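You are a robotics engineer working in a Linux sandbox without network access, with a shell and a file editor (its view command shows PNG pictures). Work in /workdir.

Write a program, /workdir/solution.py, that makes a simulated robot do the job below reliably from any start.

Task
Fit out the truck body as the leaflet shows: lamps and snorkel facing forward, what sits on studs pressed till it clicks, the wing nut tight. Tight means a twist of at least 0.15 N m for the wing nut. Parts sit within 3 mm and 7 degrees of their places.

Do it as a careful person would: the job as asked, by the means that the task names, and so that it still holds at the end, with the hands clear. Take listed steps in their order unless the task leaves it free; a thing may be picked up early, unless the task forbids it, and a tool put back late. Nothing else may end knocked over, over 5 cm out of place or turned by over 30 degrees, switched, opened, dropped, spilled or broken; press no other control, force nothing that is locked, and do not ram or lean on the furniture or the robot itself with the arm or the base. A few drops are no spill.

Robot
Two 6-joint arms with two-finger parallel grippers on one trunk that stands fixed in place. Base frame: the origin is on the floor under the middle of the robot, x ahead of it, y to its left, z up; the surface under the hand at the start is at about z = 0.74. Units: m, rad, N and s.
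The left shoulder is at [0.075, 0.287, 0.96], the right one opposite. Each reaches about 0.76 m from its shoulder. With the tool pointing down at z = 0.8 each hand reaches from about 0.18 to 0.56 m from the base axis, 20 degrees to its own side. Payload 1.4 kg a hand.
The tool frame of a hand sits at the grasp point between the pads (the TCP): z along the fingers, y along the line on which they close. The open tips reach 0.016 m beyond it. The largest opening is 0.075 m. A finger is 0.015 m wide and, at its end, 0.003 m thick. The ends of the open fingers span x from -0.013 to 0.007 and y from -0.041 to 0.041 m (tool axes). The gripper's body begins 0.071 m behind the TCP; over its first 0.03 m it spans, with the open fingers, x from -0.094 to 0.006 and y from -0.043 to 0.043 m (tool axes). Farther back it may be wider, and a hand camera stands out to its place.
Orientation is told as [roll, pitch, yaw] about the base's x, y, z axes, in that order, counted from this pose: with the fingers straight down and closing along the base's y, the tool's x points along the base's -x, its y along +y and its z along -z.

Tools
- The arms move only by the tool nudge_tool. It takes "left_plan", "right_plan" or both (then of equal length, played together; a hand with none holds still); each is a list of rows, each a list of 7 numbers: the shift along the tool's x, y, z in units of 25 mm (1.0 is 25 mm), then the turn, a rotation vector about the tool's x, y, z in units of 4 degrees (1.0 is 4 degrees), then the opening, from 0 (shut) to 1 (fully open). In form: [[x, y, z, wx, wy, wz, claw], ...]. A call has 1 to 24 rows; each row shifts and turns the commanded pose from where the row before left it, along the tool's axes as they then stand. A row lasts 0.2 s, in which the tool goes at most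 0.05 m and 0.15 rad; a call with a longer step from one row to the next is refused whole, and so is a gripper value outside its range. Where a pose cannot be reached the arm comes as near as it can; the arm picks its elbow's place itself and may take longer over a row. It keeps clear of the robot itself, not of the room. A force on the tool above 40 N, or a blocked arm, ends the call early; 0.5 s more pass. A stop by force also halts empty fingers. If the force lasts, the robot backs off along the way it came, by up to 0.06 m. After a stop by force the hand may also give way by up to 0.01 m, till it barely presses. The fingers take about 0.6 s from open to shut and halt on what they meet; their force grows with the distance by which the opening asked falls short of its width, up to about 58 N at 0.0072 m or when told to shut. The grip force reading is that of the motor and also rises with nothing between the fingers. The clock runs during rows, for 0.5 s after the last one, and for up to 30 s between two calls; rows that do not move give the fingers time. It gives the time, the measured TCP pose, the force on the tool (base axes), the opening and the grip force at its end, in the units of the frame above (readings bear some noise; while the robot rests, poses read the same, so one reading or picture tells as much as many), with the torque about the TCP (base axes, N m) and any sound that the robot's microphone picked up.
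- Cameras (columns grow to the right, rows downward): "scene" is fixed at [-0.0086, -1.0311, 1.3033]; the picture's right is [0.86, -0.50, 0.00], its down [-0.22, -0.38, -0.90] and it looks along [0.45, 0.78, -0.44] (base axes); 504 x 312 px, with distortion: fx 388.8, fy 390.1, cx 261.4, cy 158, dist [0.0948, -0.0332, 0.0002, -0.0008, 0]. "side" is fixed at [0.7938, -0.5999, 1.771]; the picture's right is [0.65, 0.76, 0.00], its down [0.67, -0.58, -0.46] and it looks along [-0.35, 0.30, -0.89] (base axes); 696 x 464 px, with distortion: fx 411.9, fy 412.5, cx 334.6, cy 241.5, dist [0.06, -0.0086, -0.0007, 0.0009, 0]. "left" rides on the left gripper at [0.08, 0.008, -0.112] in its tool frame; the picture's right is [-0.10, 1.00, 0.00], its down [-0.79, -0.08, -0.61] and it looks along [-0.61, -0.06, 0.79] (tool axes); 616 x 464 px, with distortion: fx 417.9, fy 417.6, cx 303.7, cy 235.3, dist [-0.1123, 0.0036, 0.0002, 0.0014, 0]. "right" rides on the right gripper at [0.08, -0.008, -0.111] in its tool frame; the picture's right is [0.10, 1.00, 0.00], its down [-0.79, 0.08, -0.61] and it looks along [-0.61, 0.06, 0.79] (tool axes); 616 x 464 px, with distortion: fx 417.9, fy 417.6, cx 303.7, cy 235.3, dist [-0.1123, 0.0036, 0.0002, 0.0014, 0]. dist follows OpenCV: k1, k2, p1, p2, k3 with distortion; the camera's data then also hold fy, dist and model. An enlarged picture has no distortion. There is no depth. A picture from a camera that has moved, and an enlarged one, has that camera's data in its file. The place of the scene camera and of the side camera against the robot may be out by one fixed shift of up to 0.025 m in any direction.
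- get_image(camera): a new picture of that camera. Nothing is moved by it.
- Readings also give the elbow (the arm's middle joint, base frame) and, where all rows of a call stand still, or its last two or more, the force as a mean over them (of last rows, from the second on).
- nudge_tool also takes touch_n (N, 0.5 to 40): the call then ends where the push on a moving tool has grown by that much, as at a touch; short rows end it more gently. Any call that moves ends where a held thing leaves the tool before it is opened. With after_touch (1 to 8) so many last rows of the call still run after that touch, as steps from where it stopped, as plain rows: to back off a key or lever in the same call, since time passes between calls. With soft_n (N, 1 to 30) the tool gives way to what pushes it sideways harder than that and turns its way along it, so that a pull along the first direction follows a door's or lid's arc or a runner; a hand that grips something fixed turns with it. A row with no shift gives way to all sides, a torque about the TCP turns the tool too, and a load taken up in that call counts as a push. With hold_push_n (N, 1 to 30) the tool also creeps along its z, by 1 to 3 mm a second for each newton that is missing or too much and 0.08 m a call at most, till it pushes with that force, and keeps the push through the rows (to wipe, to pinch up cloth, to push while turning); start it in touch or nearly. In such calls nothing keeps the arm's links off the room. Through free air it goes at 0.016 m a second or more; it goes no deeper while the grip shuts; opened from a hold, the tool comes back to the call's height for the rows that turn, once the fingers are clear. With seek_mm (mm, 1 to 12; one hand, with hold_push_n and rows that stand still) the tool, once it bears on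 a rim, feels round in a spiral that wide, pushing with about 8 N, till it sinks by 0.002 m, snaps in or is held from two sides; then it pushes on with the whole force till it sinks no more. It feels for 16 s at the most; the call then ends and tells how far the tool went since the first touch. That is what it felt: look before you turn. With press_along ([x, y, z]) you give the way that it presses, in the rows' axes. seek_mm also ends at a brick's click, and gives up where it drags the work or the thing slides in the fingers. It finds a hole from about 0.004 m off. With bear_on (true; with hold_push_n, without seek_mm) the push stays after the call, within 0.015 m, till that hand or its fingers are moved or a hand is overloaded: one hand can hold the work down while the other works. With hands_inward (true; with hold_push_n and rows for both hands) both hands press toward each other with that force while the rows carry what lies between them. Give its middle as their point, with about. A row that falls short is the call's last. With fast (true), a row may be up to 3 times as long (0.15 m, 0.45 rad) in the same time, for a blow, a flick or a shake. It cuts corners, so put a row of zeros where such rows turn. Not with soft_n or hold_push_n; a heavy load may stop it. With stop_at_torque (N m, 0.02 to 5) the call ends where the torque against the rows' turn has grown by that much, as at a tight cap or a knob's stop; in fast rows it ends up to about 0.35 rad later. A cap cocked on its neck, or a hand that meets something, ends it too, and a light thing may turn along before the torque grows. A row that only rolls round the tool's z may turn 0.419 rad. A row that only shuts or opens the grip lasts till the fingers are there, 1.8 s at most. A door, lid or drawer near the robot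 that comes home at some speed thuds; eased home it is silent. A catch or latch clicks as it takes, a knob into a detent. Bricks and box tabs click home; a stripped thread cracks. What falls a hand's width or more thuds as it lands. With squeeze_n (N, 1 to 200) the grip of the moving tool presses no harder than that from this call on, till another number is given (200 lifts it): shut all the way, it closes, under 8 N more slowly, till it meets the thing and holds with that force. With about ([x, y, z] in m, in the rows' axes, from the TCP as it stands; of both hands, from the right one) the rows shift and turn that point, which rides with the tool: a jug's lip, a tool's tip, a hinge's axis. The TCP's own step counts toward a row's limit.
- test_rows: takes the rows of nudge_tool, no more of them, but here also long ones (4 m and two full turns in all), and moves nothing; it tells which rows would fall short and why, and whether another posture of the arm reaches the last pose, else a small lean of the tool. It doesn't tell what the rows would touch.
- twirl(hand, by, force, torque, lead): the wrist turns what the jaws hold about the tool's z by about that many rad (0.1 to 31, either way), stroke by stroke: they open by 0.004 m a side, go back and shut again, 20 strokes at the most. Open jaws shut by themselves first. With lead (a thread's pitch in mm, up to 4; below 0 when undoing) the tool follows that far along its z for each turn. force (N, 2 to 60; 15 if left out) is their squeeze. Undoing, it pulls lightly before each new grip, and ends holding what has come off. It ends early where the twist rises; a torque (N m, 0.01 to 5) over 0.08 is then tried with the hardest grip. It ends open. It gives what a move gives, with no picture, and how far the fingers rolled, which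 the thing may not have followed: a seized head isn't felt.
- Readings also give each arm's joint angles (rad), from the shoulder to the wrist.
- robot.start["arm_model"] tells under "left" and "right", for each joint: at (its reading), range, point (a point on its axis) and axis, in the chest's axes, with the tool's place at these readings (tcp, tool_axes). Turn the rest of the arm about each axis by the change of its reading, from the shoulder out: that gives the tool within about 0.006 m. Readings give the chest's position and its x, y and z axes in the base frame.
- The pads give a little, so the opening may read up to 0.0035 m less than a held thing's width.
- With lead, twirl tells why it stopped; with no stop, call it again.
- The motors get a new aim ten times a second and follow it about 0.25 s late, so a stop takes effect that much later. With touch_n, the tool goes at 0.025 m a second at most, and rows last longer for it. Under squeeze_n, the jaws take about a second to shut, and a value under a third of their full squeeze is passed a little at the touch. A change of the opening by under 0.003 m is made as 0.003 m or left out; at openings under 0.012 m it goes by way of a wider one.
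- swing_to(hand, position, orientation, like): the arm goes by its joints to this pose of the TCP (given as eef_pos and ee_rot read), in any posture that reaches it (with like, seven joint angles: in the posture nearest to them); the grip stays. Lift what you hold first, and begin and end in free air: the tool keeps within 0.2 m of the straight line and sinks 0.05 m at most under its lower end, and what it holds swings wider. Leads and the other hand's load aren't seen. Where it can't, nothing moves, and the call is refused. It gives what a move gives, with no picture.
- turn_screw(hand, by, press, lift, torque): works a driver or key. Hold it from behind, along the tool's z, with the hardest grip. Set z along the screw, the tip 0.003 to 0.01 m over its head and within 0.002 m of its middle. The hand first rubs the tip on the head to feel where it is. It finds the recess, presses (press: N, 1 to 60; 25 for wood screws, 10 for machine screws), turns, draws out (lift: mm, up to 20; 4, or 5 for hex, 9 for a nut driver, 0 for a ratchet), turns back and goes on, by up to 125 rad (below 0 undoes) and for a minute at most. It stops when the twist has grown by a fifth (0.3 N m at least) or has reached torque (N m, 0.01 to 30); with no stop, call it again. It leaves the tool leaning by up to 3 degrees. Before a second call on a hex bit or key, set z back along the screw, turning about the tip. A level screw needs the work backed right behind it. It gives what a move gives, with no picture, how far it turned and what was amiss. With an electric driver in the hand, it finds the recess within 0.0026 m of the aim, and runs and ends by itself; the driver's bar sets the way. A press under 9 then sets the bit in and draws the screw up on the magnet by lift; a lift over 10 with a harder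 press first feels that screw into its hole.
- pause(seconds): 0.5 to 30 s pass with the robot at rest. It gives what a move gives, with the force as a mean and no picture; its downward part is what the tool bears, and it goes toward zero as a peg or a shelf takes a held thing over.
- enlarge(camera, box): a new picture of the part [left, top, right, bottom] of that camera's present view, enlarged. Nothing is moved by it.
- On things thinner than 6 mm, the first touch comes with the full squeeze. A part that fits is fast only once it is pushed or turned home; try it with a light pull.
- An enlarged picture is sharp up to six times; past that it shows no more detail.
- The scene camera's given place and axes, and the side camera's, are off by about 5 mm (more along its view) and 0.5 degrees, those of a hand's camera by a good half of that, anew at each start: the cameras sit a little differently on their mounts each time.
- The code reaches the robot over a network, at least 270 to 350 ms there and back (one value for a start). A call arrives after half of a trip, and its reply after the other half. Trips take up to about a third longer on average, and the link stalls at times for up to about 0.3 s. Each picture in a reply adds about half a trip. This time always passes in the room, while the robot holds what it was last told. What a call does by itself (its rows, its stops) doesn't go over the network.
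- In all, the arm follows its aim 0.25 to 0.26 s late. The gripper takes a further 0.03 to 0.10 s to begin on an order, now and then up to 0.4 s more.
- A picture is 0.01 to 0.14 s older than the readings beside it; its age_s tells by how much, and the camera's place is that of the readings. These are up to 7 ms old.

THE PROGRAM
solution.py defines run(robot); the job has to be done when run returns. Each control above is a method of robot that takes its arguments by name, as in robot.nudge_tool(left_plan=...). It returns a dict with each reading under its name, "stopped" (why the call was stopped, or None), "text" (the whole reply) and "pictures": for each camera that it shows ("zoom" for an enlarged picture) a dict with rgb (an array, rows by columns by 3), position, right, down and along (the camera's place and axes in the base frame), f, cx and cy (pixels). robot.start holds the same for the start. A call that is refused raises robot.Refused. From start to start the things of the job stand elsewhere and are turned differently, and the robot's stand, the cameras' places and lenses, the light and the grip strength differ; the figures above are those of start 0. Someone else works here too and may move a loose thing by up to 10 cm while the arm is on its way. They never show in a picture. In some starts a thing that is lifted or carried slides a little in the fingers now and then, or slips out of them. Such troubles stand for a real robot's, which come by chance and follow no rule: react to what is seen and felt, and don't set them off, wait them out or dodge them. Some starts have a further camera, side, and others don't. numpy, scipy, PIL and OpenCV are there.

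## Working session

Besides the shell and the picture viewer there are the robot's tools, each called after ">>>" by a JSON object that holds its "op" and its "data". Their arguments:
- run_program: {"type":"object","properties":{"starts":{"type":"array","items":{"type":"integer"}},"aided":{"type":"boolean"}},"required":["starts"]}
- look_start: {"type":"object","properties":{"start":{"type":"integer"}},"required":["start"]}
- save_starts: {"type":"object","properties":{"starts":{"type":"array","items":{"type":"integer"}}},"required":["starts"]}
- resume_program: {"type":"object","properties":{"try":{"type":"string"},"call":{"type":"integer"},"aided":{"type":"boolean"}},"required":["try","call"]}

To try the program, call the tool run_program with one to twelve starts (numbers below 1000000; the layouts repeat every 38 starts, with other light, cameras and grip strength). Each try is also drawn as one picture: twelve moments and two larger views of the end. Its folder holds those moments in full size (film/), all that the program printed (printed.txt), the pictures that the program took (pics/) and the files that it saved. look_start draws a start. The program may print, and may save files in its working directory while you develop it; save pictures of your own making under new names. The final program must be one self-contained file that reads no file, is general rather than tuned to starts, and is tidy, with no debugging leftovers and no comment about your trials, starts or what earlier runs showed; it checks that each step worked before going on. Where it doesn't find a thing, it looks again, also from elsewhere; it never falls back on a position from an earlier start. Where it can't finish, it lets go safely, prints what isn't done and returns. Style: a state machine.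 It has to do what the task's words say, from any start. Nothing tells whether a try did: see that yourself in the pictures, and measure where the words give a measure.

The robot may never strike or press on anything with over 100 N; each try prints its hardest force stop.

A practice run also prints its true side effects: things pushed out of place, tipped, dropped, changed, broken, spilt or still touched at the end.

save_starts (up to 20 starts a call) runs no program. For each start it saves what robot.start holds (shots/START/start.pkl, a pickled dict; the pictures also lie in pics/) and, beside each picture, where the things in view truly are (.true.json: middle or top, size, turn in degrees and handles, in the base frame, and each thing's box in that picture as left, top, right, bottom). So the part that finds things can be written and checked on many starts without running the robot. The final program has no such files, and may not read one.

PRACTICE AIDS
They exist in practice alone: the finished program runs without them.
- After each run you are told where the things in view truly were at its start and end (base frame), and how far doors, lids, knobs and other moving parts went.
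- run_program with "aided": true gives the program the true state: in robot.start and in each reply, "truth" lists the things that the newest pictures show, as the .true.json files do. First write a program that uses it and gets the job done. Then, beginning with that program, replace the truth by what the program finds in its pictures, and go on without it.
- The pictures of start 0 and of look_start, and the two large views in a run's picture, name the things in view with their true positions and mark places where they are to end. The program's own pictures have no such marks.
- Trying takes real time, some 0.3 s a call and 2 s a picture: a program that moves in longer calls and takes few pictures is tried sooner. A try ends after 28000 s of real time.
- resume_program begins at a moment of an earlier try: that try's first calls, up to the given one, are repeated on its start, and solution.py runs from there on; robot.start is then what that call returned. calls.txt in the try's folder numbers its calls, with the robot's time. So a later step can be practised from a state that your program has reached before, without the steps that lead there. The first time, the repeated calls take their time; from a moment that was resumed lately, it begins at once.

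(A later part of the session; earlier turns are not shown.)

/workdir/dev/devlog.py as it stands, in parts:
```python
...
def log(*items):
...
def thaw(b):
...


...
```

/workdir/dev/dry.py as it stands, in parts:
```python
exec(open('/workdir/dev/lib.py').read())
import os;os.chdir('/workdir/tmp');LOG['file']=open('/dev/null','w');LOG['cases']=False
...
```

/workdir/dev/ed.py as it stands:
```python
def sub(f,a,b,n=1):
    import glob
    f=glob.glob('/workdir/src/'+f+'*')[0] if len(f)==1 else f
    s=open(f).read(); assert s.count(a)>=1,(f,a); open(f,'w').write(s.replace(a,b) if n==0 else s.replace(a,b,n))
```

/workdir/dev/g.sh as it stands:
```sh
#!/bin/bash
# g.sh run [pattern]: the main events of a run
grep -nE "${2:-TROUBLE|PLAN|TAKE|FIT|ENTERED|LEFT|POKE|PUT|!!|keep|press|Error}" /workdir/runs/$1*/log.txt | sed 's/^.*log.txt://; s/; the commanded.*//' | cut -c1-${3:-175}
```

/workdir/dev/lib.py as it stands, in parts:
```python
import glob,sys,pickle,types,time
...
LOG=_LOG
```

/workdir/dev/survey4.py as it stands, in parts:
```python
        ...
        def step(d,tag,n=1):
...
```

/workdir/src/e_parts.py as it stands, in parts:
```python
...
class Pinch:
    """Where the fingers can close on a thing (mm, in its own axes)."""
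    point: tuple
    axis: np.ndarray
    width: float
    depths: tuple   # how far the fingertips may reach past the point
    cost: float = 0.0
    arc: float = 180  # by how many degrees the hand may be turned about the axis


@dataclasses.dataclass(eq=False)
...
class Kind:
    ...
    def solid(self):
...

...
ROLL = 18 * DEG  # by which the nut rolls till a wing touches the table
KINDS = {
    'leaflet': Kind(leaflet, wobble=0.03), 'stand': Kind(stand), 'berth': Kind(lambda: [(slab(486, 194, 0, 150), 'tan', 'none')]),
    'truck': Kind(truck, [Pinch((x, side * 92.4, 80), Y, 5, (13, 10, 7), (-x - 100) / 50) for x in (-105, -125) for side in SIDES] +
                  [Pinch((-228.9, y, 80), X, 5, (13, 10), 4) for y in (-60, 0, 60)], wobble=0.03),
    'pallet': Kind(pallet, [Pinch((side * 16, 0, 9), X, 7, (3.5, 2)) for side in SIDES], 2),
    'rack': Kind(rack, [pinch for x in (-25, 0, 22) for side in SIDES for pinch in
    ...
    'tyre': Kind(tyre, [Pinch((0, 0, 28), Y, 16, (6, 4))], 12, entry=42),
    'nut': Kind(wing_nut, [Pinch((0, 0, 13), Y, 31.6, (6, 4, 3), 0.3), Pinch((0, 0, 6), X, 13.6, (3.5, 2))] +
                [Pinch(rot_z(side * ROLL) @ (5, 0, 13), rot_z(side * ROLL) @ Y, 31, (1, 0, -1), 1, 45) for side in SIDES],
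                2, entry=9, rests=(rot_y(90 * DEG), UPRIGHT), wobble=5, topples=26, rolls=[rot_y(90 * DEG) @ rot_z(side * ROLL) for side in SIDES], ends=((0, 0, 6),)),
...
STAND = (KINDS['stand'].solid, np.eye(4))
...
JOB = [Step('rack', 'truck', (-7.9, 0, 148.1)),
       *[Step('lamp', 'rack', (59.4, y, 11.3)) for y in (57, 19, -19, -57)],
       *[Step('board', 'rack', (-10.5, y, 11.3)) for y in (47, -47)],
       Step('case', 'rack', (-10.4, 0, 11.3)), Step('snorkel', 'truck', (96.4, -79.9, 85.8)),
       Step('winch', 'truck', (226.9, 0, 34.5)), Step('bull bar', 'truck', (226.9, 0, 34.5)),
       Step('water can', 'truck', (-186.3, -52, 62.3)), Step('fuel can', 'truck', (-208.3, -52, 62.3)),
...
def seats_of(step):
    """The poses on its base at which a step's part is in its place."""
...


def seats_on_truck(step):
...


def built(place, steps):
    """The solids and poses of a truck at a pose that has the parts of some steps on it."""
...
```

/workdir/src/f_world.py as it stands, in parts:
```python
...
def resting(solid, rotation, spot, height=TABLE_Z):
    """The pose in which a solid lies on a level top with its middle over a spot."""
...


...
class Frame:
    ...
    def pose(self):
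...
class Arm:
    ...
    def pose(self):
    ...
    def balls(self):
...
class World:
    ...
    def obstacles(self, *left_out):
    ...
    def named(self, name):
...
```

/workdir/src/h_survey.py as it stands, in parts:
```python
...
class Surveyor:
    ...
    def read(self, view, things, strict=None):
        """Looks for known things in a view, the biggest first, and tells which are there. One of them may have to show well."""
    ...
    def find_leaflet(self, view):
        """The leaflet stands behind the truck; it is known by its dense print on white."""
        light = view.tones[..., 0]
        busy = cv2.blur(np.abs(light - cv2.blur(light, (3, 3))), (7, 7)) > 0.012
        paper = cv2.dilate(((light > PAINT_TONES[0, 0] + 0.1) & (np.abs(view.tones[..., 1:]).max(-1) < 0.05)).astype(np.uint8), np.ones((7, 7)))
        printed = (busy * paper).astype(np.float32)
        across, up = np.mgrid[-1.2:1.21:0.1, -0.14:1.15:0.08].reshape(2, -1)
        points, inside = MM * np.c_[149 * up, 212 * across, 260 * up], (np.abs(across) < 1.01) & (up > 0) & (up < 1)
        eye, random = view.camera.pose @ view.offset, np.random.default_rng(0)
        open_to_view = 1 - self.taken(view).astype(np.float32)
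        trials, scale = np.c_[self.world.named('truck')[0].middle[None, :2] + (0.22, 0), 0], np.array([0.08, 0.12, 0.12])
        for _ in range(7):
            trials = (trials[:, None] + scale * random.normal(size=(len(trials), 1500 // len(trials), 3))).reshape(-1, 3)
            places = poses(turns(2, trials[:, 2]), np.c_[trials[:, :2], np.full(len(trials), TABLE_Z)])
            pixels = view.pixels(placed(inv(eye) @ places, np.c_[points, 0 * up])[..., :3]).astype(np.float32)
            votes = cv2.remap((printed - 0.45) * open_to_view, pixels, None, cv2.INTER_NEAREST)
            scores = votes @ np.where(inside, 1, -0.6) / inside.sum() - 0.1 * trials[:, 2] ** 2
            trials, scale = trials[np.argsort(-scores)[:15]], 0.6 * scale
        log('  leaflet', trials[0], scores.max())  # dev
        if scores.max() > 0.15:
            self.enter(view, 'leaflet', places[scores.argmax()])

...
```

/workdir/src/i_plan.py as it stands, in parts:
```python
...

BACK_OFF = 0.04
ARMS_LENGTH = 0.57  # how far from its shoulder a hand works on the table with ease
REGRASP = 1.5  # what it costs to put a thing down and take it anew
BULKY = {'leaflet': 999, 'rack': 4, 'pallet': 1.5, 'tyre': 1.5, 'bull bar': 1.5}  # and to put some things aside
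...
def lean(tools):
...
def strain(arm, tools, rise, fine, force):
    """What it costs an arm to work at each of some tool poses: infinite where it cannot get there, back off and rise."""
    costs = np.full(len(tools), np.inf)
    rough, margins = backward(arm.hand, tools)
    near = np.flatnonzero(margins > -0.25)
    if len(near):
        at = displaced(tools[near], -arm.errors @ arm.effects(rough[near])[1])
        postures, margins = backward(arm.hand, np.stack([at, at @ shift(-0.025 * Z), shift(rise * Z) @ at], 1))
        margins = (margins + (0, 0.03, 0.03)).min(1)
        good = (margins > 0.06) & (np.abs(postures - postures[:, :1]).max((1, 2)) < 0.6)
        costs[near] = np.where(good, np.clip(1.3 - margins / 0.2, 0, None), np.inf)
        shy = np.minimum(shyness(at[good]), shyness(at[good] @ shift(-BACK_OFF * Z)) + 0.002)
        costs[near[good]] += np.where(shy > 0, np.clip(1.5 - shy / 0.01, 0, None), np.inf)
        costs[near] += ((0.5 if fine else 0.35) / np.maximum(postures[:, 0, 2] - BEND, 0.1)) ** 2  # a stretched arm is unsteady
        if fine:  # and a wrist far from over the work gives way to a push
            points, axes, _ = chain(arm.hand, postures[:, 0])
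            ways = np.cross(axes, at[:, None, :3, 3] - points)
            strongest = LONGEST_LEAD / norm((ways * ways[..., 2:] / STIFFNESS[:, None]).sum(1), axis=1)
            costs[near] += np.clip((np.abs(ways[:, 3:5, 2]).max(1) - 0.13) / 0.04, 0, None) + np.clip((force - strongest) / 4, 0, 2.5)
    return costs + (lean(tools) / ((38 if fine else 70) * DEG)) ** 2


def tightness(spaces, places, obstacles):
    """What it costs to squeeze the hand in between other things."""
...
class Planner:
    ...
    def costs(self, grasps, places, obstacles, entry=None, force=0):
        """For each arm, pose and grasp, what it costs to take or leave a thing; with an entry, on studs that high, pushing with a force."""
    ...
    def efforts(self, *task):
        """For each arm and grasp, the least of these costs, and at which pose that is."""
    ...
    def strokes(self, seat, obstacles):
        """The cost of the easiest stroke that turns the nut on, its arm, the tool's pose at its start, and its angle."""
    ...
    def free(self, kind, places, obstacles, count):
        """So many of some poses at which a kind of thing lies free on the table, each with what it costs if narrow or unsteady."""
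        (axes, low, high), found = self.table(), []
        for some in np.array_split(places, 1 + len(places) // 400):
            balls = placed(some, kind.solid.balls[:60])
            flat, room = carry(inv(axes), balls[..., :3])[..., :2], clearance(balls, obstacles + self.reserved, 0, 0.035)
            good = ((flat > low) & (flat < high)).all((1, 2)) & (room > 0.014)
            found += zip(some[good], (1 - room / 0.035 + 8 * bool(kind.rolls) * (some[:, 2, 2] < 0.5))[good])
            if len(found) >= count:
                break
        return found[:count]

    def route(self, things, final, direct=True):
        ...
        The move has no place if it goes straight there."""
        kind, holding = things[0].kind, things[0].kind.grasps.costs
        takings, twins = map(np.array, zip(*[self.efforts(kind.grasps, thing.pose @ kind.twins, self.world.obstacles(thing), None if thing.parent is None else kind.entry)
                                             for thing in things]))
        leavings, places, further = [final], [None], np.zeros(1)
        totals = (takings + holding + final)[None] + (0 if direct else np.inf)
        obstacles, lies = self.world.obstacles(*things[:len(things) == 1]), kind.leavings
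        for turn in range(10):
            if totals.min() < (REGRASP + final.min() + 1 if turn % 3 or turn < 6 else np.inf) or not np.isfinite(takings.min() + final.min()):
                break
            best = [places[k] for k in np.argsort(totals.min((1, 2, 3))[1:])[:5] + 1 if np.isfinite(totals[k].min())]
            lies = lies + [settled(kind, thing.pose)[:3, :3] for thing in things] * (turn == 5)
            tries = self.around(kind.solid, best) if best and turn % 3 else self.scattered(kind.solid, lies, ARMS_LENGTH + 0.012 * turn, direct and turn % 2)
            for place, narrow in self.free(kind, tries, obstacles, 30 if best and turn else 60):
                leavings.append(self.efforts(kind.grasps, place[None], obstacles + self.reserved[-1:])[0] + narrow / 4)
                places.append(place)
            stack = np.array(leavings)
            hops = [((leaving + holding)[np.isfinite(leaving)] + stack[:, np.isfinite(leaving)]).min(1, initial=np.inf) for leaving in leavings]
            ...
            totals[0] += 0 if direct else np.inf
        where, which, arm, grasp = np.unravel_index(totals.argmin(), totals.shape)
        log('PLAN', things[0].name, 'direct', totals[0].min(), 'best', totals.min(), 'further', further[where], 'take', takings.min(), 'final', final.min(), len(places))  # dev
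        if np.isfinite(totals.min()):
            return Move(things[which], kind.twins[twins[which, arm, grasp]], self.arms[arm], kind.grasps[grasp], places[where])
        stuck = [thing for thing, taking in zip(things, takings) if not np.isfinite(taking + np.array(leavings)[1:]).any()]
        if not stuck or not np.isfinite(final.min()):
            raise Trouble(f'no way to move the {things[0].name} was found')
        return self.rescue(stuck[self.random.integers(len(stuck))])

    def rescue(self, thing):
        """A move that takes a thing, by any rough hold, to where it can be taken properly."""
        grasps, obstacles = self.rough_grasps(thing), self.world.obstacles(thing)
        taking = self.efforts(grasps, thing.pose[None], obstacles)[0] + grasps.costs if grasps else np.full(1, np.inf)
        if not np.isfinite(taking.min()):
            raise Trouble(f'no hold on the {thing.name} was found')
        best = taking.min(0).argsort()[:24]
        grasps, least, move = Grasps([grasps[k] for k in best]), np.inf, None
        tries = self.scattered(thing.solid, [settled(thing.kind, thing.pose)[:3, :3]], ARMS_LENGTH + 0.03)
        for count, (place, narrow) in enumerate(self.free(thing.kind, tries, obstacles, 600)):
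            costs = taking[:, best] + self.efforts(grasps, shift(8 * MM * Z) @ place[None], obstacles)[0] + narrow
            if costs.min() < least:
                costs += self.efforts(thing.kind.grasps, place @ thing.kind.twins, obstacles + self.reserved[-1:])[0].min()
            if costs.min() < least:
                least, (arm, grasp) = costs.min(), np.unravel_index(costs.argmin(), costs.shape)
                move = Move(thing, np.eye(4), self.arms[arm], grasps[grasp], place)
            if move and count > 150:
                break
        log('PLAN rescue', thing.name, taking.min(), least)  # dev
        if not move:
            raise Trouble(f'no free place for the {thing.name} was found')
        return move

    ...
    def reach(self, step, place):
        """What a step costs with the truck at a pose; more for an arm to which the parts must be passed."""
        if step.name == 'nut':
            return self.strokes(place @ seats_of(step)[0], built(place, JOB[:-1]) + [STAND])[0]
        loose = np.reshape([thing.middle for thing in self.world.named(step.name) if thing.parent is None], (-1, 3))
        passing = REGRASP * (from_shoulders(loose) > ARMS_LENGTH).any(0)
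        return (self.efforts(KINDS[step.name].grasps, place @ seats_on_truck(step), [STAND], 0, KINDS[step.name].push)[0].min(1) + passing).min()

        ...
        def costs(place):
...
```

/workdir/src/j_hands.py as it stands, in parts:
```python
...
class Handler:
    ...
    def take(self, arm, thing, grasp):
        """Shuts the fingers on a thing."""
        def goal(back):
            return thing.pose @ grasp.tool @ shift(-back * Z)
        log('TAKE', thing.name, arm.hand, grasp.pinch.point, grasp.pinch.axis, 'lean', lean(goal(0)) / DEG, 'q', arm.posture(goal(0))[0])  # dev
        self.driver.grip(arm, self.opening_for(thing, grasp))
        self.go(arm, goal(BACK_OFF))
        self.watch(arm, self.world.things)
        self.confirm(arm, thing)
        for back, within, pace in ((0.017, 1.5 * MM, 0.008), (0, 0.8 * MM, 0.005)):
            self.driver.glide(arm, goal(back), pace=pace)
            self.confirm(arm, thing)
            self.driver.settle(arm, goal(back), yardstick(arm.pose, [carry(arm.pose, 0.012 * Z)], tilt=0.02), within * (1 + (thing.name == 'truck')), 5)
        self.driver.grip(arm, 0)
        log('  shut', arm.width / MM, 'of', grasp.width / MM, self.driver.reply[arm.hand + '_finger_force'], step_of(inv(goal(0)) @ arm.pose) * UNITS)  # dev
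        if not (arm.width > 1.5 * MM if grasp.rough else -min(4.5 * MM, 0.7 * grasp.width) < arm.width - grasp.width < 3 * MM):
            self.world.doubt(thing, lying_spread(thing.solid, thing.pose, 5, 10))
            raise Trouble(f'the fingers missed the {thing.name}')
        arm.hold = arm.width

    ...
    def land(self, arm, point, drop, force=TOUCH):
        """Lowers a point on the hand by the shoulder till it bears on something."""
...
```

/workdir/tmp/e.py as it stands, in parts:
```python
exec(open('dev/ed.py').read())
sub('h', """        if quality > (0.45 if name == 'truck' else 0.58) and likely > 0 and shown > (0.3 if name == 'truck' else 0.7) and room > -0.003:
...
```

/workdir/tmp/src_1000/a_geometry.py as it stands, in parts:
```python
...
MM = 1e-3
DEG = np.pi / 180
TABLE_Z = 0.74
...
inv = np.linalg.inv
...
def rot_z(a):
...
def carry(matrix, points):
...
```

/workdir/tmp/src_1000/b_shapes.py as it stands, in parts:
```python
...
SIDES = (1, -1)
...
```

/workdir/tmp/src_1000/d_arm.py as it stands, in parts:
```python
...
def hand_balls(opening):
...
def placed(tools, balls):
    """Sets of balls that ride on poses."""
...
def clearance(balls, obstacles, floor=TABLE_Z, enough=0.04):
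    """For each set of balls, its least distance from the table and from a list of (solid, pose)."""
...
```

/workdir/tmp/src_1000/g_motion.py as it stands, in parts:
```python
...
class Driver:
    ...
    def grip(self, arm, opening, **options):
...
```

View /workdir/tmp/a.png

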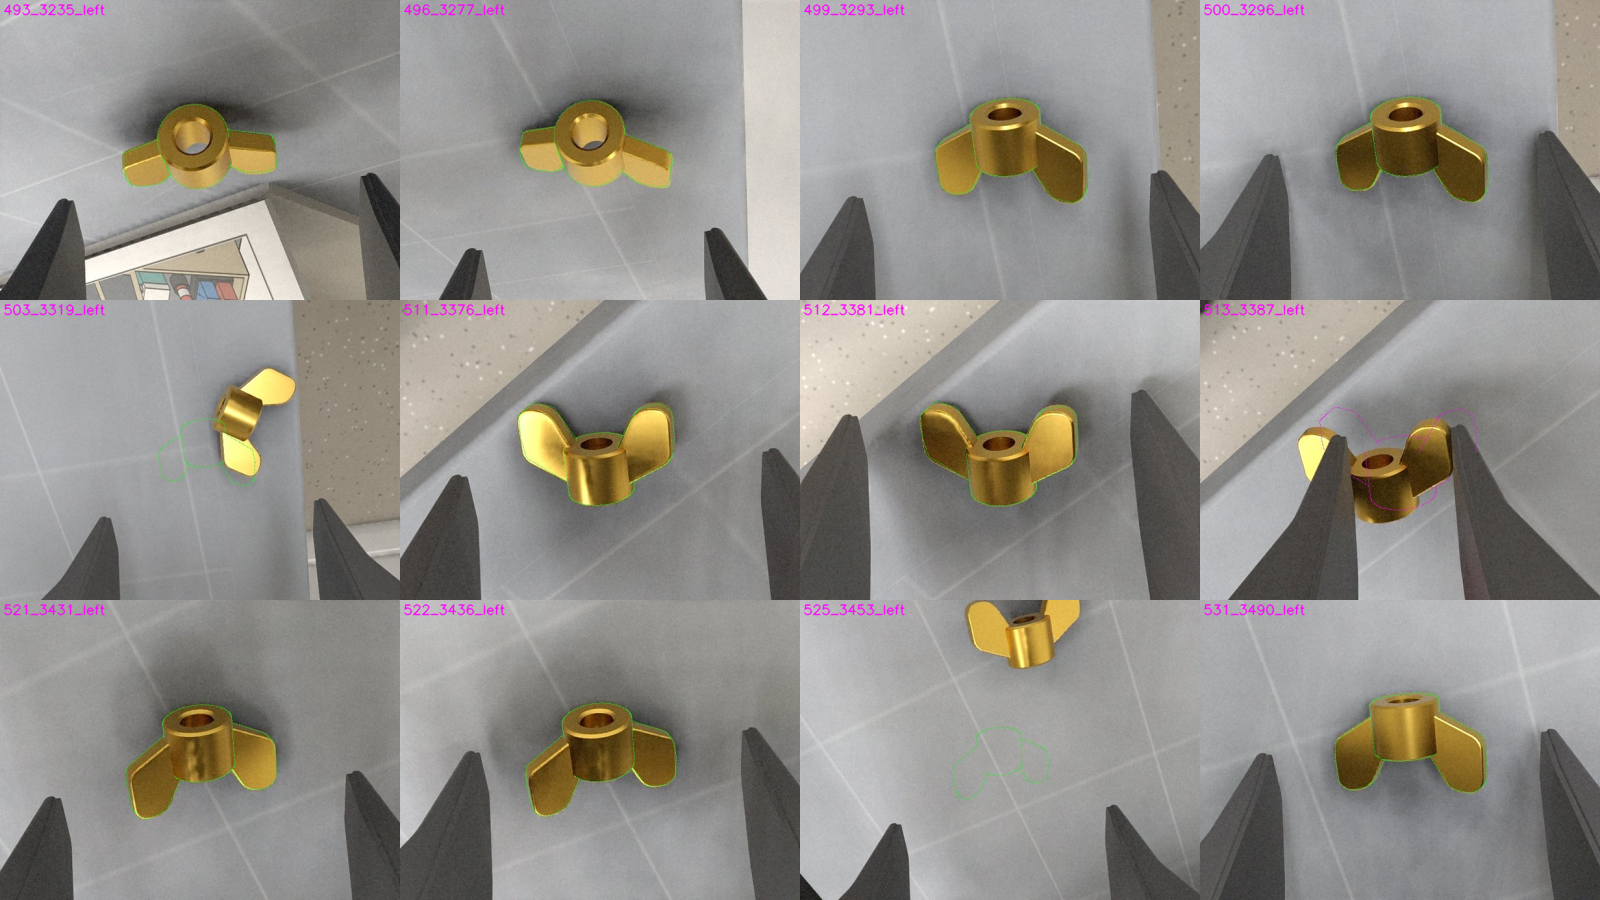

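```bash
cd /workdir; cat > tmp/e1.py <<'EOF'
exec(open('dev/ed.py').read())
sub('e', '''    arc: float = 180  # by how many degrees the hand may be turned about the axis
''', '''    arc: float = 180     # by how many degrees the hand may be turned about the axis
    skims: bool = False  # the fingertips have to slide on the table
''')
sub('e', '''[Pinch((0, 0, 13), Y, 31.6, (6, 4, 3), 0.3), Pinch((0, 0, 6), X, 13.6, (3.5, 2))] +
                [Pinch(rot_z(side * ROLL) @ (5, 0, 13), rot_z(side * ROLL) @ Y, 31, (1, 0, -1), 1, 45) for side in SIDES],''',
'''[Pinch((0, 0, 13), Y, 31.6, (6, 4, 3, 1.5), 0.3), Pinch((0, 0, 6), X, 13.6, (3.5, 2))] +
                [Pinch((0, 0, 13), rot_z(side * ROLL / 2) @ Y, 31.6, (2.5, 1.5, 0.5), 1, 31, True) for side in SIDES],''')
sub('j', '''        self.driver.grip(arm, 0)
        log('  shut',''', '''        if grasp.pinch.skims:
            self.land(arm, carry(arm.pose, 0.016 * Z), (placed(arm.pose, hand_balls(arm.width)) @ (0, 0, 1, -1)).min() - TABLE_Z)
        self.driver.grip(arm, 0)
        log('  shut',''')
sub('i', '''            flat, room = carry(inv(axes), balls[..., :3])[..., :2], clearance(balls, obstacles + self.reserved, 0, 0.035)
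            good = ((flat > low) & (flat < high)).all((1, 2)) & (room > 0.014)
            found += zip(some[good], (1 - room / 0.035 + 8 * bool(kind.rolls) * (some[:, 2, 2] < 0.5))[good])
''', '''            flat, room = carry(inv(axes), balls[..., :3])[..., :2], clearance(balls, obstacles + self.reserved, 0, 0.035)
            brink = np.minimum(flat - low, high - flat).min((1, 2)) + 0.3 * kind.solid.radius
            good = (brink > 0.025) & (room > 0.014)
            found += zip(some[good], (1 - room / 0.035 + (4 - brink / 0.016).clip(0) + 8 * bool(kind.rolls) * (some[:, 2, 2] < 0.5))[good])
''')
sub('i', '''each with what it costs if narrow or unsteady.''', '''each with what it costs if narrow, near the edge or unsteady.''')
sub('i', '''            if totals.min() < (REGRASP + final.min() + 1 if turn % 3 or turn < 6 else np.inf) or not np.isfinite(takings.min() + final.min()):
''', '''            if totals.min() < (REGRASP + final.min() + 1 if turn % 3 or turn < 6 else np.inf) or not np.isfinite(final.min() + (turn > 1 and takings.min())):
''')
sub('i', '''        return self.rescue(stuck[self.random.integers(len(stuck))])

    def rescue(self, thing):
        """A move that takes a thing, by any rough hold, to where it can be taken properly."""
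''', '''        return self.rescue(stuck[self.random.integers(len(stuck))], holding + (np.array(leavings) + further[:, None, None]).min(0).clip(None, 12))

    def rescue(self, thing, onward):
        """A move that takes a thing, by any rough hold, to where it can be taken properly, by a grasp that costs little from there on."""
''')
sub('i', '''                costs += self.efforts(thing.kind.grasps, place @ thing.kind.twins, obstacles + self.reserved[-1:])[0].min()
''', '''                costs += (self.efforts(thing.kind.grasps, place @ thing.kind.twins, obstacles + self.reserved[-1:])[0] + onward).min() - onward.min()
''')
sub('i', '''            costs[near] += np.clip((np.abs(ways[:, 3:5, 2]).max(1) - 0.13) / 0.04, 0, None) + np.clip((force - strongest) / 4, 0, 2.5)
''', '''            costs[near] += np.clip((np.abs(ways[:, 3:5, 2]).max(1) - 0.13) / 0.04, 0, None) + np.clip((force - strongest) / 4, 0, 2.5)
            costs[near] += np.clip((0.6 + at[:, 2, :3] @ GAZE) / 0.25, 0, 1.2)  # a camera that looks level shows little of the truck
''')
sub('i', '''BACK_OFF = 0.04
''', '''BACK_OFF = 0.04
GAZE = np.array([-0.61, 0, 0.79])  # of a hand's camera, in the tool's axes
''')
EOF
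python tmp/e1.py; cat > tmp/t5.py <<'EOF'
exec(open('/workdir/dev/lib.py').read())
k=KINDS['nut'];G=k.grasps
print(len(G),collections.Counter(k.pinches.index(g.pinch) for g in G))
for name,R in (('level',k.rests[0]),('rolled+',k.rolls[0]),('rolled-',k.rolls[1])):
    P=resting(k.solid,R,np.array([.4,0,0]))
    print(name,'axis height',(P[2,3]-TABLE_Z)/MM)
    for tw in k.twins:
        T=P@tw@G.tools
        room=tightness(G.sweeps,np.array([P@tw]*len(G)),[STAND])
        low=np.array([(placed(t,hand_balls(g.width))@(0,0,1,-1)).min()-TABLE_Z for t,g in zip(T,G)])
        out=[]
        for g,t,r,l in zip(G,T,room,low):
            if np.isfinite(r) and lean(t)<60*DEG and t[:3,1]@(P[:3,1])>0:
                d=(inv(g.tool)@np.r_[np.array(g.pinch.point)*MM,1])[2]
                out.append((k.pinches.index(g.pinch),round(16-d/MM,1),int(round(np.arcsin(t[0,2])/DEG)),round(l/MM,1),round(g.cost+r,1)))
        print(sorted(out))
EOF
export OMP_NUM_THREADS=1; python tmp/t5.py | sed 's/np.float64//g; s/np.float32//g; s/[(),]//g' | cut -c1-1500
```

```text
684 Counter{0: 384 1: 192 2: 54 3: 54}
level axis height 6.870357975927055
[0 1.5 -37 1.9 1.5 0 1.5 -30 2.5 1.3 0 1.5 -22 3.1 1.1 0 1.5 -15 3.8 1.0 0 1.5 -7 4.6 1.0 0 1.5 0 5.4 1.0 0 1.5 7 4.6 1.0 0 1.5 15 3.9 1.0 0 1.5 22 3.3 1.1 0 1.5 30 2.7 1.3 0 1.5 37 2.1 1.4 0 1.5 45 1.7 1.6 0 3.0 -30 1.2 1.5 0 3.0 -22 1.7 1.3 0 3.0 -15 2.4 1.1 0 3.0 -7 3.1 0.9 0 3.0 0 3.9 0.8 0 3.0 7 3.1 0.9 0 3.0 15 2.5 1.1 0 3.0 22 1.9 1.3 0 3.0 30 1.4 1.5 0 3.0 37 1.0 1.6 0 4.0 -15 1.4 1.3 0 4.0 -7 2.1 1.1 0 4.0 0 2.9 0.8 0 4.0 7 2.1 1.0 0 4.0 15 1.5 1.2 0 4.0 22 1.0 1.4 2 0.5 -14 2.1 2.4 2 0.5 -6 2.8 2.1 2 0.5 1 3.4 2.0 2 0.5 8 2.6 2.2 2 0.5 16 1.9 2.4 2 1.5 -6 1.9 2.1 2 1.5 1 2.4 1.9 2 1.5 8 1.6 2.1 3 0.5 -14 2.1 2.4 3 0.5 -6 2.8 2.1 3 0.5 1 3.4 2.0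 3 0.5 8 2.6 2.2 3 0.5 16 1.9 2.4 3 1.5 -6 1.9 2.1 3 1.5 1 2.4 1.9 3 1.5 8 1.6 2.1]
[0 1.5 -37 1.9 1.5 0 1.5 -30 2.5 1.3 0 1.5 -22 3.1 1.1 0 1.5 -15 3.8 1.0 0 1.5 -7 4.6 1.0 0 1.5 0 5.4 1.0 0 1.5 7 4.6 1.0 0 1.5 15 3.9 1.0 0 1.5 22 3.3 1.1 0 1.5 30 2.7 1.3 0 1.5 37 2.1 1.4 0 1.5 45 1.7 1.6 0 3.0 -30 1.2 1.5 0 3.0 -22 1.7 1.3 0 3.0 -15 2.4 1.1 0 3.0 -7 3.1 0.9 0 3.0 0 3.9 0.8 0 3.0 7 3.1 0.9 0 3.0 15 2.5 1.1 0 3.0 22 1.9 1.3 0 3.0 30 1.4 1.5 0 3.0 37 1.0 1.6 0 4.0 -15 1.4 1.3 0 4.0 -7 2.1 1.1 0 4.0 0 2.9 0.8 0 4.0 7 2.1 1.0 0 4.0 15 1.5 1.2 0 4.0 22 1.0 1.4]
rolled+ axis height 6.90828025036383
[3 0.5 -14 2.1 2.4 3 0.5 -6 2.9 2.1 3 0.5 1 3.4 1.9 3 0.5 8 2.6 2.2 3 0.5 16 1.9 2.4 3 1.5 -6 1.9 2.0 3 1.5 1 2.4 1.9 3 1.5 8 1.7 2.1]
[]
rolled- axis height 6.90828025036383
[2 0.5 -14 2.1 2.4 2 0.5 -6 2.9 2.1 2 0.5 1 3.4 1.9 2 0.5 8 2.6 2.2 2 0.5 16 1.9 2.4 2 1.5 -6 1.9 2.0 2 1.5 1 2.4 1.9 2 1.5 8 1.7 2.1]
[]
```

```bash
cd /workdir; cat > tmp/e1.py <<'EOF'
exec(open('dev/ed.py').read())
sub('e', '''[Pinch((0, 0, 13), rot_z(side * ROLL / 2) @ Y, 31.6, (2.5, 1.5, 0.5), 1, 31, True) for side in SIDES],''',
'''[Pinch((-3, 0, 13), rot_z(side * ROLL / 2) @ Y, 31.6, (4, 3, 2, 1), 0.7, 37.5, True) for side in SIDES],''')
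EOF
python tmp/e1.py; export OMP_NUM_THREADS=1; python tmp/t5.py | sed 's/np.float64//g; s/np.float32//g; s/[(),]//g' | cut -c1-900 | tail -3;  sed -n 750,790p runs/054_start8/log.txt | grep -vE " see | grid |trim|case|identify|->" | cut -c1-200
```

```text
rolled- axis height 6.90828025036383
[2 1.0 -30 3.0 1.7 2 1.0 -22 3.7 1.5 2 1.0 -15 4.4 1.4 2 1.0 -7 5.1 1.4 2 1.0 0 5.8 1.4 2 1.0 7 5.1 1.4 2 1.0 15 4.4 1.4 2 1.0 22 3.7 1.5 2 1.0 30 3.1 1.7 2 1.0 37 2.6 1.9 2 2.0 -30 2.1 1.8 2 2.0 -22 2.7 1.6 2 2.0 -15 3.4 1.3 2 2.0 -7 4.2 1.2 2 2.0 0 4.9 1.2 2 2.0 7 4.1 1.2 2 2.0 15 3.4 1.3 2 2.0 22 2.8 1.5 2 2.0 30 2.3 1.7 2 2.0 37 1.8 1.9 2 3.0 -22 1.8 1.6 2 3.0 -15 2.5 1.4 2 3.0 -7 3.2 1.2 2 3.0 0 3.9 0.9 2 3.0 7 3.2 1.2 2 3.0 15 2.5 1.4 2 3.0 22 1.9 1.6 2 4.0 -15 1.5 1.5 2 4.0 -7 2.2 1.2 2 4.0 0 2.9 1.0 2 4.0 7 2.2 1.2 2 4.0 15 1.5 1.5]
[]
1069.5   settled 1 0.44
1073.8   !! nudge_tool None ['heard: snap']
1073.8   press 24.00 F [-1.60 0.90 22.50] clicks 1
1079.1 LEFT lamp True True [0.66 -0.09 0.90 -0.67 -2.45 -0.71] TRUE [-4.3, -2.1, 0.6] c [0.398, 0.023, 0.916] yaw -87.0 tilt 0 z [0.901, 0.93]
1079.1 == keep 388 5  wall 1312 cpu 371 span [-0.14 -0.70 0.45 0.55]
1079.1 PLAN board direct inf best inf further 0.00 take 0.09 final inf 1
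1079.1 TROUBLE choose no way to move the board was found
1079.1 == keep 388 5  wall 1312 cpu 371 span [-0.14 -0.70 0.45 0.55]
1079.1 BERTH [0.46 0.08] [0.46 0.08] []
1079.1 PLAN board direct inf best inf further 0.00 take 0.09 final inf 1
1079.1 TROUBLE choose no way to move the board was found
1079.1 == keep 388 5  wall 1314 cpu 372 span [-0.14 -0.70 0.45 0.55]
1079.1 BERTH [0.46 0.08] [0.46 0.08] []
1079.1 PLAN board direct inf best inf further 0.00 take 0.09 final inf 1
1079.1 TROUBLE choose no way to move the board was found
1079.1 == keep 388 5  wall 1317 cpu 374 span [-0.14 -0.70 0.45 0.55]
1079.1 BERTH [0.46 0.08] [0.46 0.08] []
1079.1 PLAN board direct inf best inf further 0.00 take 0.09 final inf 1
1079.1 TROUBLE choose no way to move the board was found
1079.1 == keep 388 5  wall 1322 cpu 376 span [-0.14 -0.70 0.45 0.55]
1079.1 BERTH [0.46 0.08] [0.46 0.08] []
1079.1 PLAN board direct inf best inf further 0.00 take 0.09 final inf 1
1079.1 TROUBLE choose no way to move the board was found
1079.1 == keep 388 5  wall 1324 cpu 378 span [-0.14 -0.70 0.45 0.55]
1079.1 BERTH [0.46 0.08] [0.46 0.08] []
1079.1 PLAN board direct inf best inf further 0.00 take 0.09 final inf 1
1079.1 TROUBLE choose no way to move the board was found
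1079.1 == keep 388 5  wall 1329 cpu 380 span [-0.14 -0.70 0.45 0.55]
1079.1 BERTH [0.46 0.08] [0.46 0.08] []
1079.1 PLAN board direct 1.96 best 1.96 further 0.00 take 0.09 final 1.17 1
1079.1 TAKE board left (0, 0, 5) [0 1 0] lean 7.51 q [-0.76 0.39 2.26 0.44 1.64 0.64]
```

```bash
cd /workdir; cat > tmp/t6.py <<'EOF'
exec(open('/workdir/dev/lib.py').read())
LOG['file']=sys.stdout
job,n=thaw(open('/workdir/runs/054_start8/j0388_5.z','rb').read());P=job.planner;W=job.world;T=job.truck
st=JOB[5];k=KINDS['board']
print(T.pose[:2,3],P.reach(st,T.pose))
for entry,obs in ((0,[STAND]),(6,[STAND]),(6,built(T.pose,JOB[:5])+[STAND]),(6,W.obstacles())):
    t0=time.time();print(P.efforts(k.grasps,T.pose@seats_on_truck(st),obs,entry,k.push)[0].min(1),time.time()-t0)
print(P.efforts(k.grasps,W.named('rack')[0].pose@seats_of(st),W.obstacles(),6,k.push)[0].min(1))
EOF
export OMP_NUM_THREADS=1; python tmp/t6.py; dev/g.sh 054_start8 "BERTH|tow " 150 | head -20
```

```text
[0.46 0.08] 1.788603224940303
[1.79 6.16] 0.0052297115325927734
[1.79 6.16] 0.00514674186706543
[inf inf] 0.006476402282714844
[inf inf] 0.006197214126586914
[inf inf]
169: 221.0 BERTH [0.52 0.01] [0.46 0.08] ['case', 'lamp']
244: 366.7 PLAN tow [4.34 4.24 4.14 1.14]
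260: 393.6   tow [-1.51 2.83 0 0 0 -0.06] [-0.75 1.42 0 0 0 -0.03] [10.70 -6.80 1] TRUE [-4.8, -2.8, -0.2] c [0.511, 0.017, 0.818] yaw -87.0 tilt 0 z 
264: 396.5   tow [2.61 1.28 0 0 0 0.44] [0.55 2.06 0 0 0 0.19] [8.90 -7.50 0.30] TRUE [-4.4, -1.7, -0.4] c [0.498, 0.029, 0.818] yaw -88.0 tilt 0 z [0
268: 399.5   tow [3.42 1.39 0 0 0 0.83] [2.26 2.75 0 0 0 0.60] [9.10 -6.60 1.80] TRUE [-4.4, -1.1, -0.8] c [0.488, 0.039, 0.818] yaw -88.0 tilt 0 z [0
272: 402.4   tow [2.22 2.67 0 0 0 0.99] [3.37 4.09 0 0 0 1.10] [8.70 -6.90 0.40] TRUE [-4.5, -1.5, -1.3] c [0.48, 0.047, 0.818] yaw -88.0 tilt 0 z [0.
276: 405.4   tow [2.76 2.61 0 0 0 0.80] [4.75 5.39 0 0 0 1.50] [8.40 -7.80 0.80] TRUE [-3.9, -2.2, -1.5] c [0.471, 0.056, 0.818] yaw -88.0 tilt 0 z [0
280: 408.5   tow [2.02 2.89 0 0 0 0.80] [5.76 6.84 0 0 0 1.90] [7.70 -7.50 -0.40] TRUE [-4.5, -1.4, -1.8] c [0.462, 0.066, 0.818] yaw -88.0 tilt 0 z [
284: 411.5   tow [2.14 2.08 0 0 0 0.62] [6.83 7.88 0 0 0 2.21] [9.10 -6.90 1.20] TRUE [-4.3, -1.8, -1.7] c [0.453, 0.076, 0.818] yaw -88.0 tilt 0 z [0
288: 414.5   tow [2.52 1.79 0 0 0 0.61] [8.09 8.77 0 0 0 2.52] [-2.80 -7.50 2.70] TRUE [-4.1, -2.0, -1.2] c [0.453, 0.076, 0.818] yaw -88.0 tilt 0 z [
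292: 417.5   tow [2.65 1.67 0 0 0 0.67] [9.41 9.61 0 0 0 2.85] [-0.80 -8.80 0.90] TRUE [-4.1, -2.1, -1.0] c [0.453, 0.076, 0.818] yaw -88.0 tilt 0 z [
294: 424.3 BERTH [0.46 0.08] [0.46 0.08] []
340: 503.9 BERTH [0.46 0.08] [0.46 0.08] []
766:1079.1 BERTH [0.46 0.08] [0.46 0.08] []
770:1079.1 BERTH [0.46 0.08] [0.46 0.08] []
774:1079.1 BERTH [0.46 0.08] [0.46 0.08] []
778:1079.1 BERTH [0.46 0.08] [0.46 0.08] []
782:1079.1 BERTH [0.46 0.08] [0.46 0.08] []
786:1079.1 BERTH [0.46 0.08] [0.46 0.08] []
1651:2096.5 BERTH [0.46 0.08] [0.46 0.08] []
```

```bash
cd /workdir; cat > tmp/e1.py <<'EOF'
exec(open('dev/ed.py').read())
sub('i', '''        if step.name == 'nut':
            return self.strokes(place @ seats_of(step)[0], built(place, JOB[:-1]) + [STAND])[0]
''', '''        kind, obstacles = KINDS[step.name], built(place, JOB[:JOB.index(step)]) + [STAND]
        if step.name == 'nut':
            return self.strokes(place @ seats_of(step)[0], obstacles)[0]
''')
sub('i', '''(self.efforts(KINDS[step.name].grasps, place @ seats_on_truck(step), [STAND], 0, KINDS[step.name].push)[0].min(1) + passing).min()''',
 '''(self.efforts(kind.grasps, place @ seats_on_truck(step), obstacles, kind.entry, kind.push)[0].min(1) + passing).min()''')
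EOF
python tmp/e1.py; grep -n "left the tool" -B14 -A8 runs/054_start8/log.txt | grep -vE " see | grid |trim|case|identify|->" | cut -c1-200; dev/g.sh 054_start15 "TROUBLE|BERTH|PLAN|ENTERED" 130 | awk '!/BERTH \[(.*)\] \[\1\]/' | sed 's/ further.*take/ take/' | cut -c1-110
```

```text
1872-2553.2   settled 1 1.12
1873-2569.7   stroke 9 True M [0.12 -0.31 0.11] F [8.20 -0.90 -0.90] w 30.00 29.60 turned 179.61
1877-2572.4     nut [0.04 0.86 0.12] 13.04
1884-2589.3   settled 1 1.17
1885:2593.3   !! nudge_tool stopped in row 6 (left hand): the held thing left the tool; the commanded pose is now the measured one ['stopped in row 6 (left hand): the held thing left the tool; the com
1886-2593.3   stroke 10 False M [-0.02 -0.14 -0.07] F [-0.10 1 -0.20] w 29.20 12.20 turned 16.42
1887-2594.7    tighten M [0.18 0.04 0.11] F [-7.60 1.60 0.60] w 12.20
1888-2596.1    tighten M [0.01 -0.09 0.07] F [-9.20 1.70 0.20] w 12.20
1889-2597.6    tighten M [-0.05 -0.08 0.08] F [-6.50 2.50 -0.50] w 12.20
1890-2599.1    tighten M [0.01 -0.19 0.10] F [-7.80 2.70 -0.30] w 12.20
1891-2600.5    tighten M [0.01 -0.08 0.09] F [-6.50 1.90 -0.40] w 12.20
421: 404.1 BERTH [0.53 -0.03] [0.48 0.24] ['tyre', 'extinguisher']
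422: 404.1 PLAN tyre direct inf best 1.83 take 0.05 final 0.23 61
475: 463.3 PLAN extinguisher direct inf best 2.41 take 0.05 final 0.70 61
513: 519.5 PLAN tow [4.25 4.34 4.62 4.88 4.99 4.90 4.82 4.74 4.68 1.75]
629: 613.6 BERTH [0.48 0.25] [0.48 0.25] []
630: 613.6 PLAN rack direct inf best 3.65 take 0.28 final 0.11 211
672: 682.5 PLAN rack direct 0.88 best 0.88 take 0.05 final 0.11 1
750: 774.9 ENTERED rack 0
806: 836.7 TROUBLE check the rack does not sit in its place
951: 932.8 BERTH [0.48 0.25] [0.48 0.25] []
952: 932.8 PLAN rack direct 0.22 best 0.22 take 0.11 final 0.11 1
1013: 992.0 ENTERED rack 0
1038:1022.3 PLAN lamp direct inf best 4.69 take 0.02 final 0.12 211
1074:1094.1 PLAN lamp direct 2.69 best 2.69 take 0.02 final 0.12 211
1129:1157.5 ENTERED lamp 0
1135:1162.9 PLAN lamp direct inf best 4.97 take 0.02 final 0.17 211
1169:1214.3 PLAN lamp direct 3.11 best 3.11 take 0.03 final 0.17 211
1227:1287.6 ENTERED lamp 0
1233:1293.0 PLAN lamp direct inf best 6.20 take 0.03 final 0.29 211
1268:1344.2 PLAN lamp direct inf best 3.62 take 0.06 final 0.29 211
1307:1407.8 PLAN lamp direct 0.55 best 0.55 take 0.03 final 0.29 1
1378:1494.1 ENTERED lamp 0
1384:1499.7 PLAN lamp direct inf best 7.11 take 0.31 final 0.33 211
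1417:1551.2 PLAN lamp direct 3.53 best 3.53 take 0.11 final 0.33 211
1472:1628.2 ENTERED lamp 0
1478:1633.6 PLAN board direct 0.98 best 0.98 take 0.06 final 0.67 1
1535:1700.6 ENTERED board 0
1542:1705.9 PLAN board direct 2.62 best 2.62 take 0.13 final 1.79 1
1611:1775.5 ENTERED board 0
1618:1780.2 PLAN case direct 2.53 best 2.53 take 0.07 final 1.13 1
1635:1796.5 TROUBLE fetch the case is not where it was
1757:1896.6 BERTH [0.48 0.25] [0.48 0.25] []
1758:1896.6 PLAN case direct 2.66 best 2.66 take 0.10 final 1.13 1
1822:1962.7 ENTERED case 0
1851:1999.5 PLAN snorkel direct inf best 6.90 take 0.10 final 0.93 211
1883:2046.0 PLAN snorkel direct inf best 6.71 take 0.02 final 0.93 211
1917:2122.0 PLAN snorkel direct 3.75 best 2.95 take 0.12 final 0.99 61
1948:2183.8 PLAN snorkel direct 1.00 best 1.00 take 0.07 final 0.93 1
1997:2241.3 ENTERED snorkel 0
2007:2246.8 PLAN winch direct inf best 4.16 take 0.04 final 0.19 211
2044:2303.1 PLAN winch direct 0.49 best 0.49 take 0.03 final 0.19 1
2090:2378.2 TROUBLE fit the left arm does not get where it should
2213:2495.9 BERTH [0.48 0.25] [0.48 0.25] []
2214:2495.9 PLAN winch direct 0.87 best 0.87 take 0.04 final 0.75 1
2239:2529.1 TROUBLE fit the truck is not where it was
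2365:2652.2 BERTH [0.49 0.25] [0.49 0.25] []
2366:2652.2 PLAN winch direct 0.71 best 0.71 take 0.04 final 0.63 1
2398:2702.5 ENTERED winch 0
2404:2707.9 PLAN bull bar direct inf best 5.12 take 0.04 final 0.38 211
2444:2769.5 PLAN bull bar direct 0.49 best 0.49 take 0.04 final 0.38 1
2521:2860.7 ENTERED bull bar 0
2531:2867.6 TROUBLE check the bull bar is not where it was
2650:2960.3 BERTH [0.49 0.25] [0.49 0.25] []
2651:2960.3 PLAN bull bar direct inf best 9.66 take 0.10 final 0.39 211
2699:3031.6 PLAN bull bar direct inf best 8.50 take 0.05 final 0.38 211
2738:3097.2 PLAN bull bar direct inf best 5.24 take 0.04 final 0.39 211
2780:3158.8 PLAN bull bar direct 0.49 best 0.49 take 0.04 final 0.39 1
3059:3414.4 TROUBLE fit the left arm does not get where it should
3206:3551.3 BERTH [0.49 0.25] [0.49 0.25] []
3207:3551.3 PLAN bull bar direct 1.79 best 1.79 take 0.03 final 1.33 1
3267:3618.8 ENTERED bull bar 0
3274:3624.1 PLAN water can direct inf best 3.83 take 1.13 final 0.78 211
3311:3685.6 PLAN water can direct 1.00 best 1.00 take 0.04 final 0.79 1
3367:3755.3 ENTERED water can 0
3373:3760.7 PLAN fuel can direct inf best 4.89 take 0.08 final 2.54 61
3406:3819.7 PLAN fuel can direct 3.15 best 3.15 take 0.04 final 2.54 1
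3548:3960.7 ENTERED fuel can 2
3554:3966.3 PLAN cooler direct inf best 3.84 take 0.04 final 2.16 61
3587:4023.3 PLAN cooler direct 2.25 best 2.25 take 0.06 final 2.19 1
3653:4108.8 TROUBLE fit the left arm cannot reach that far
3764:4236.0 BERTH [0.49 0.25] [0.49 0.25] []
3765:4236.0 PLAN cooler direct 3.63 best 3.63 take 0.03 final 3.60 1
3797:4291.2 TROUBLE fit the truck is not where it was
3935:4417.7 BERTH [0.49 0.25] [0.49 0.25] []
3936:4417.7 PLAN cooler direct 4.38 best 4.38 take 0.04 final 4.34 1
3994:4492.1 TROUBLE fit the left arm does not get where it should
4129:4636.5 BERTH [0.49 0.25] [0.49 0.25] []
4130:4636.5 PLAN cooler direct 5.79 best 5.79 take 0.03 final 5.75 1
4163:4684.2 TROUBLE fit the left arm cannot reach that far
4296:4800.8 BERTH [0.49 0.25] [0.46 0.24] ['pallet']
4297:4800.8 PLAN pallet direct inf best 2.31 take 0.55 final 0.12 61
4337:4852.3 PLAN tow [3.45 0.45]
4372:4897.4 BERTH [0.46 0.24] [0.46 0.24] []
4373:4897.4 PLAN cooler direct 2.27 best 2.27 take 0.09 final 1.61 1
4427:4956.6 ENTERED cooler 0
4433:4961.6 PLAN extinguisher direct 1.31 best 1.31 take 0.03 final 0.64 1
4489:5028.9 ENTERED extinguisher 0
4495:5034.0 PLAN tyre direct 0.20 best 0.20 take 0.02 final 0.17 1
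4507:5049.7 TROUBLE fetch the tyre is not where it was
```

```bash
cd /workdir; L=runs/054_start15/log.txt; sed -n 2066,2092p $L | grep -vE " grid |case|identify" | cut -c1-170; echo; sed -n 2232,2240p $L | cut -c1-170; grep -n "identify.*nut" $L | awk '{print $2,$6,$7,$8,$11,$13,$15,$17}' | sort -k2,3 | awk '{k=substr($2,1,4) substr($3,1,4); if(c[k]++<2)print}'; grep -m3 "scan" $L; grep scan $L | sed -n '20,26p'
```

```text
2359.6    see left winch  0.76 224.71 6.59 [1.28 0.15 0.26 0.15 -0.76 -0.11]
2359.6    -> v354_2359_left.jpg
2359.6    see left winch  0.73 207.52 1.53 [0.42 -0.10 -0.07 -0.41 -0.11 -0.43]
2359.6    -> v355_2359_left.jpg
2359.6   hover 22.16 [-3.85 4.08 53.14 0.49 0.49 -0.88] [0.61 0.39 0.62 0.50 0.67 0.51]
2364.8   adrift [0.90 78.86 36.44 -111 -5.96 -11.65]
2364.8    see left winch  0.69 227.34 4.41 [0.24 -0.32 -0.40 0.26 0.26 0.12]
2364.8    -> v356_2364_left.jpg
2364.8   hover 20.30 [-2.74 3.63 49.33 -0.03 0.36 -0.68] [0.73 0.58 0.75 0.44 0.59 0.45]
2368.9   adrift [-0.29 76.58 39.33 -113 -6.44 -12.12]
2368.9    see left winch  0.70 227.79 4.25 [0.03 -0.23 -0.35 0.25 0.29 0.32]
2368.9    -> v357_2368_left.jpg
2368.9   hover 20.11 [-2.45 3.52 49.35 -0.01 0.37 -0.61] [0.71 0.59 0.73 0.39 0.53 0.40]
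2371.3   adrift [2.57 83.70 18.47 -90.69 -8.36 -16.35]
2371.3     trim 20.11 [0 95 0 -73 -10 -17] [-3 12 -18 18 -1 -0]
2373.0   adrift [0.50 81.78 20.50 -90.48 -11.83 -17.81]
2373.0     trim 20.12 [0 94 0 -71 -12 -18] [-1 12 -20 19 0 -0]
2374.7   adrift [0.51 79.55 21.30 -90.38 -12.68 -18.45]
2374.7     trim 20.27 [0 92 0 -70 -12 -18] [-1 13 -21 20 0 -0]
2376.5   adrift [0.32 78.06 20.71 -88.48 -12.18 -18.97]
2376.5     trim 20.59 [0 91 0 -69 -13 -19] [-0 13 -21 19 -1 -0]
2378.2   adrift [-1.58 59.96 48.49 -112 -12.33 -19.59]
2378.2     trim 20.71 [0 89 -0 -68 -12 -20] [2 29 -49 44 -0 -0]
2378.2   settled 5 20.97
2378.2 TROUBLE fit the left arm does not get where it should
2381.7 PUT winch [0.25 0.56 0.74] lean 2.54

2523.7    -> v380_2523_left.jpg
2523.7   in hand [-0.18 0.19 -1.01 0.83 -0.03 0.83] [0.38 0.27 0.88 0.77 0.75 0.74]
2523.7 FIT winch left lean 15.23 q [0.60 0.96 1.19 1.07 1.79 -1.07]
2529.1    grid left 0.88 1547.03 0.53
2529.1    see left truck  0.25 175.30 1.09 [0.12 -0.46 -0.19 -0.12 -0.05 0.01]
2529.1    see left winch  0.74 226.01 2.22 [0.32 0.22 0.85 -0.93 0.03 0.23]
2529.1    -> v381_2529_left.jpg
2529.1 TROUBLE fit the truck is not where it was
2529.1 PUT winch [0.36 0.55 0.74] lean 2.95
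identify -0.01 0.75] nut l shown room [0.36
identify -0.20 0.75] nut l shown room [0.32
identify -0.23 0.75] nut l shown room [0.74
identify -0.31 0.75] nut l shown room [0.84
identify -0.33 0.75] nut l shown room [0.85
identify 0.04 0.75] nut l shown room [0.37
identify 0.06 0.75] nut l shown room [0.30
identify 0.21 0.75] nut l shown room [0.66
identify 0.36 0.75] nut l shown room [0.24
identify 0.36 0.75] nut l shown room [0.24
identify 0.37 0.75] nut l shown room [0.25
identify 0.37 0.75] nut l shown room [0.25
894.8 [0.23 0.37 0.75] 0.73 1.38 0.40 -6.70
910.4 [0.24 0.37 0.75] 0.78 1.60 0.40 -6.70
0.0 [0.29 0.00 0.75] 0.54 1.21 0.68 -2.65
255.7 [0.29 0.01 0.75] 0.76 1.68 0.34 -3.17
379.6 [0.29 0.01 0.75] 0.58 1.45 0.40 -3.24
340.6 [0.29 0.02 0.75] 0.63 1.31 0.48 -2.61
0.0 [0.29 0.04 0.75] 0.67 1.58 0.50 -2.52
267.8 [0.33 0.06 0.75] 0.50 1.31 0.62 -1.90
276.6 [0.34 -0.00 0.75] 0.63 1.80 0.48 -3.00
379.6 [0.34 -0.01 0.75] 0.60 1.71 0.44 -3.04
849.0 [0.34 0.01 0.75] 0.46 1.65 0.42 -3.29
878.1 [0.34 0.05 0.75] 0.59 1.66 0.44 -3.58
199.8 [0.71 -0.04 0.75] 0.39 1.57 0.96 -0.13
298.4 [0.71 -0.23 0.75] 0.32 1.50 0.58 27.00
199.8 [0.76 -0.23 0.75] 0.40 1.52 0.88 21.89
298.4 [0.80 -0.33 0.75] 0.54 0.41 1.00 40.00
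298.4 [0.82 -0.37 0.75] 0.43 0.28 1.00 40.00
   0.0 scan left [-0.75 0.16 1.33 1.16 1.50 1.35] 47.26 188.28 ['rack', 'lamp', 'snorkel', 'bull bar', 'fuel can', 'nut']
 155.4 scan left [-0.52 -0.35 1.82 1.19 1.47 1.62] 24.80 148.11 ['fuel can', 'nut']
 199.8 scan right [-0.68 -0.51 2.00 1.27 1.58 -0.25] 22.99 127.03 ['fuel can', 'nut']
 352.9 scan left [0.44 -0.10 1.63 1.34 1.60 -0.94] 0.84 28.39 ['nut']
 362.7 scan left [0.30 0.46 1.32 1.12 1.54 1.71] 0.80 27.68 ['nut']
 373.8 scan right [0.47 -0.77 2.06 1.34 1.28 1.24] 0.73 27.00 ['nut']
 379.6 scan right [-0.39 -0.62 1.94 1.34 1.37 1.05] 0.62 26.38 ['nut']
 393.0 scan right [-0.16 0.54 1.24 0.86 1.59 -1.62] 0.76 25.86 ['nut']
 836.7 scan right [-0.55 -0.09 1.84 1.27 1.56 -0.83] 10.04 52.65 ['nut']
 842.3 scan right [0.34 -0.24 1.61 1.41 1.60 -1.00] 7.25 44.12 ['nut']
```

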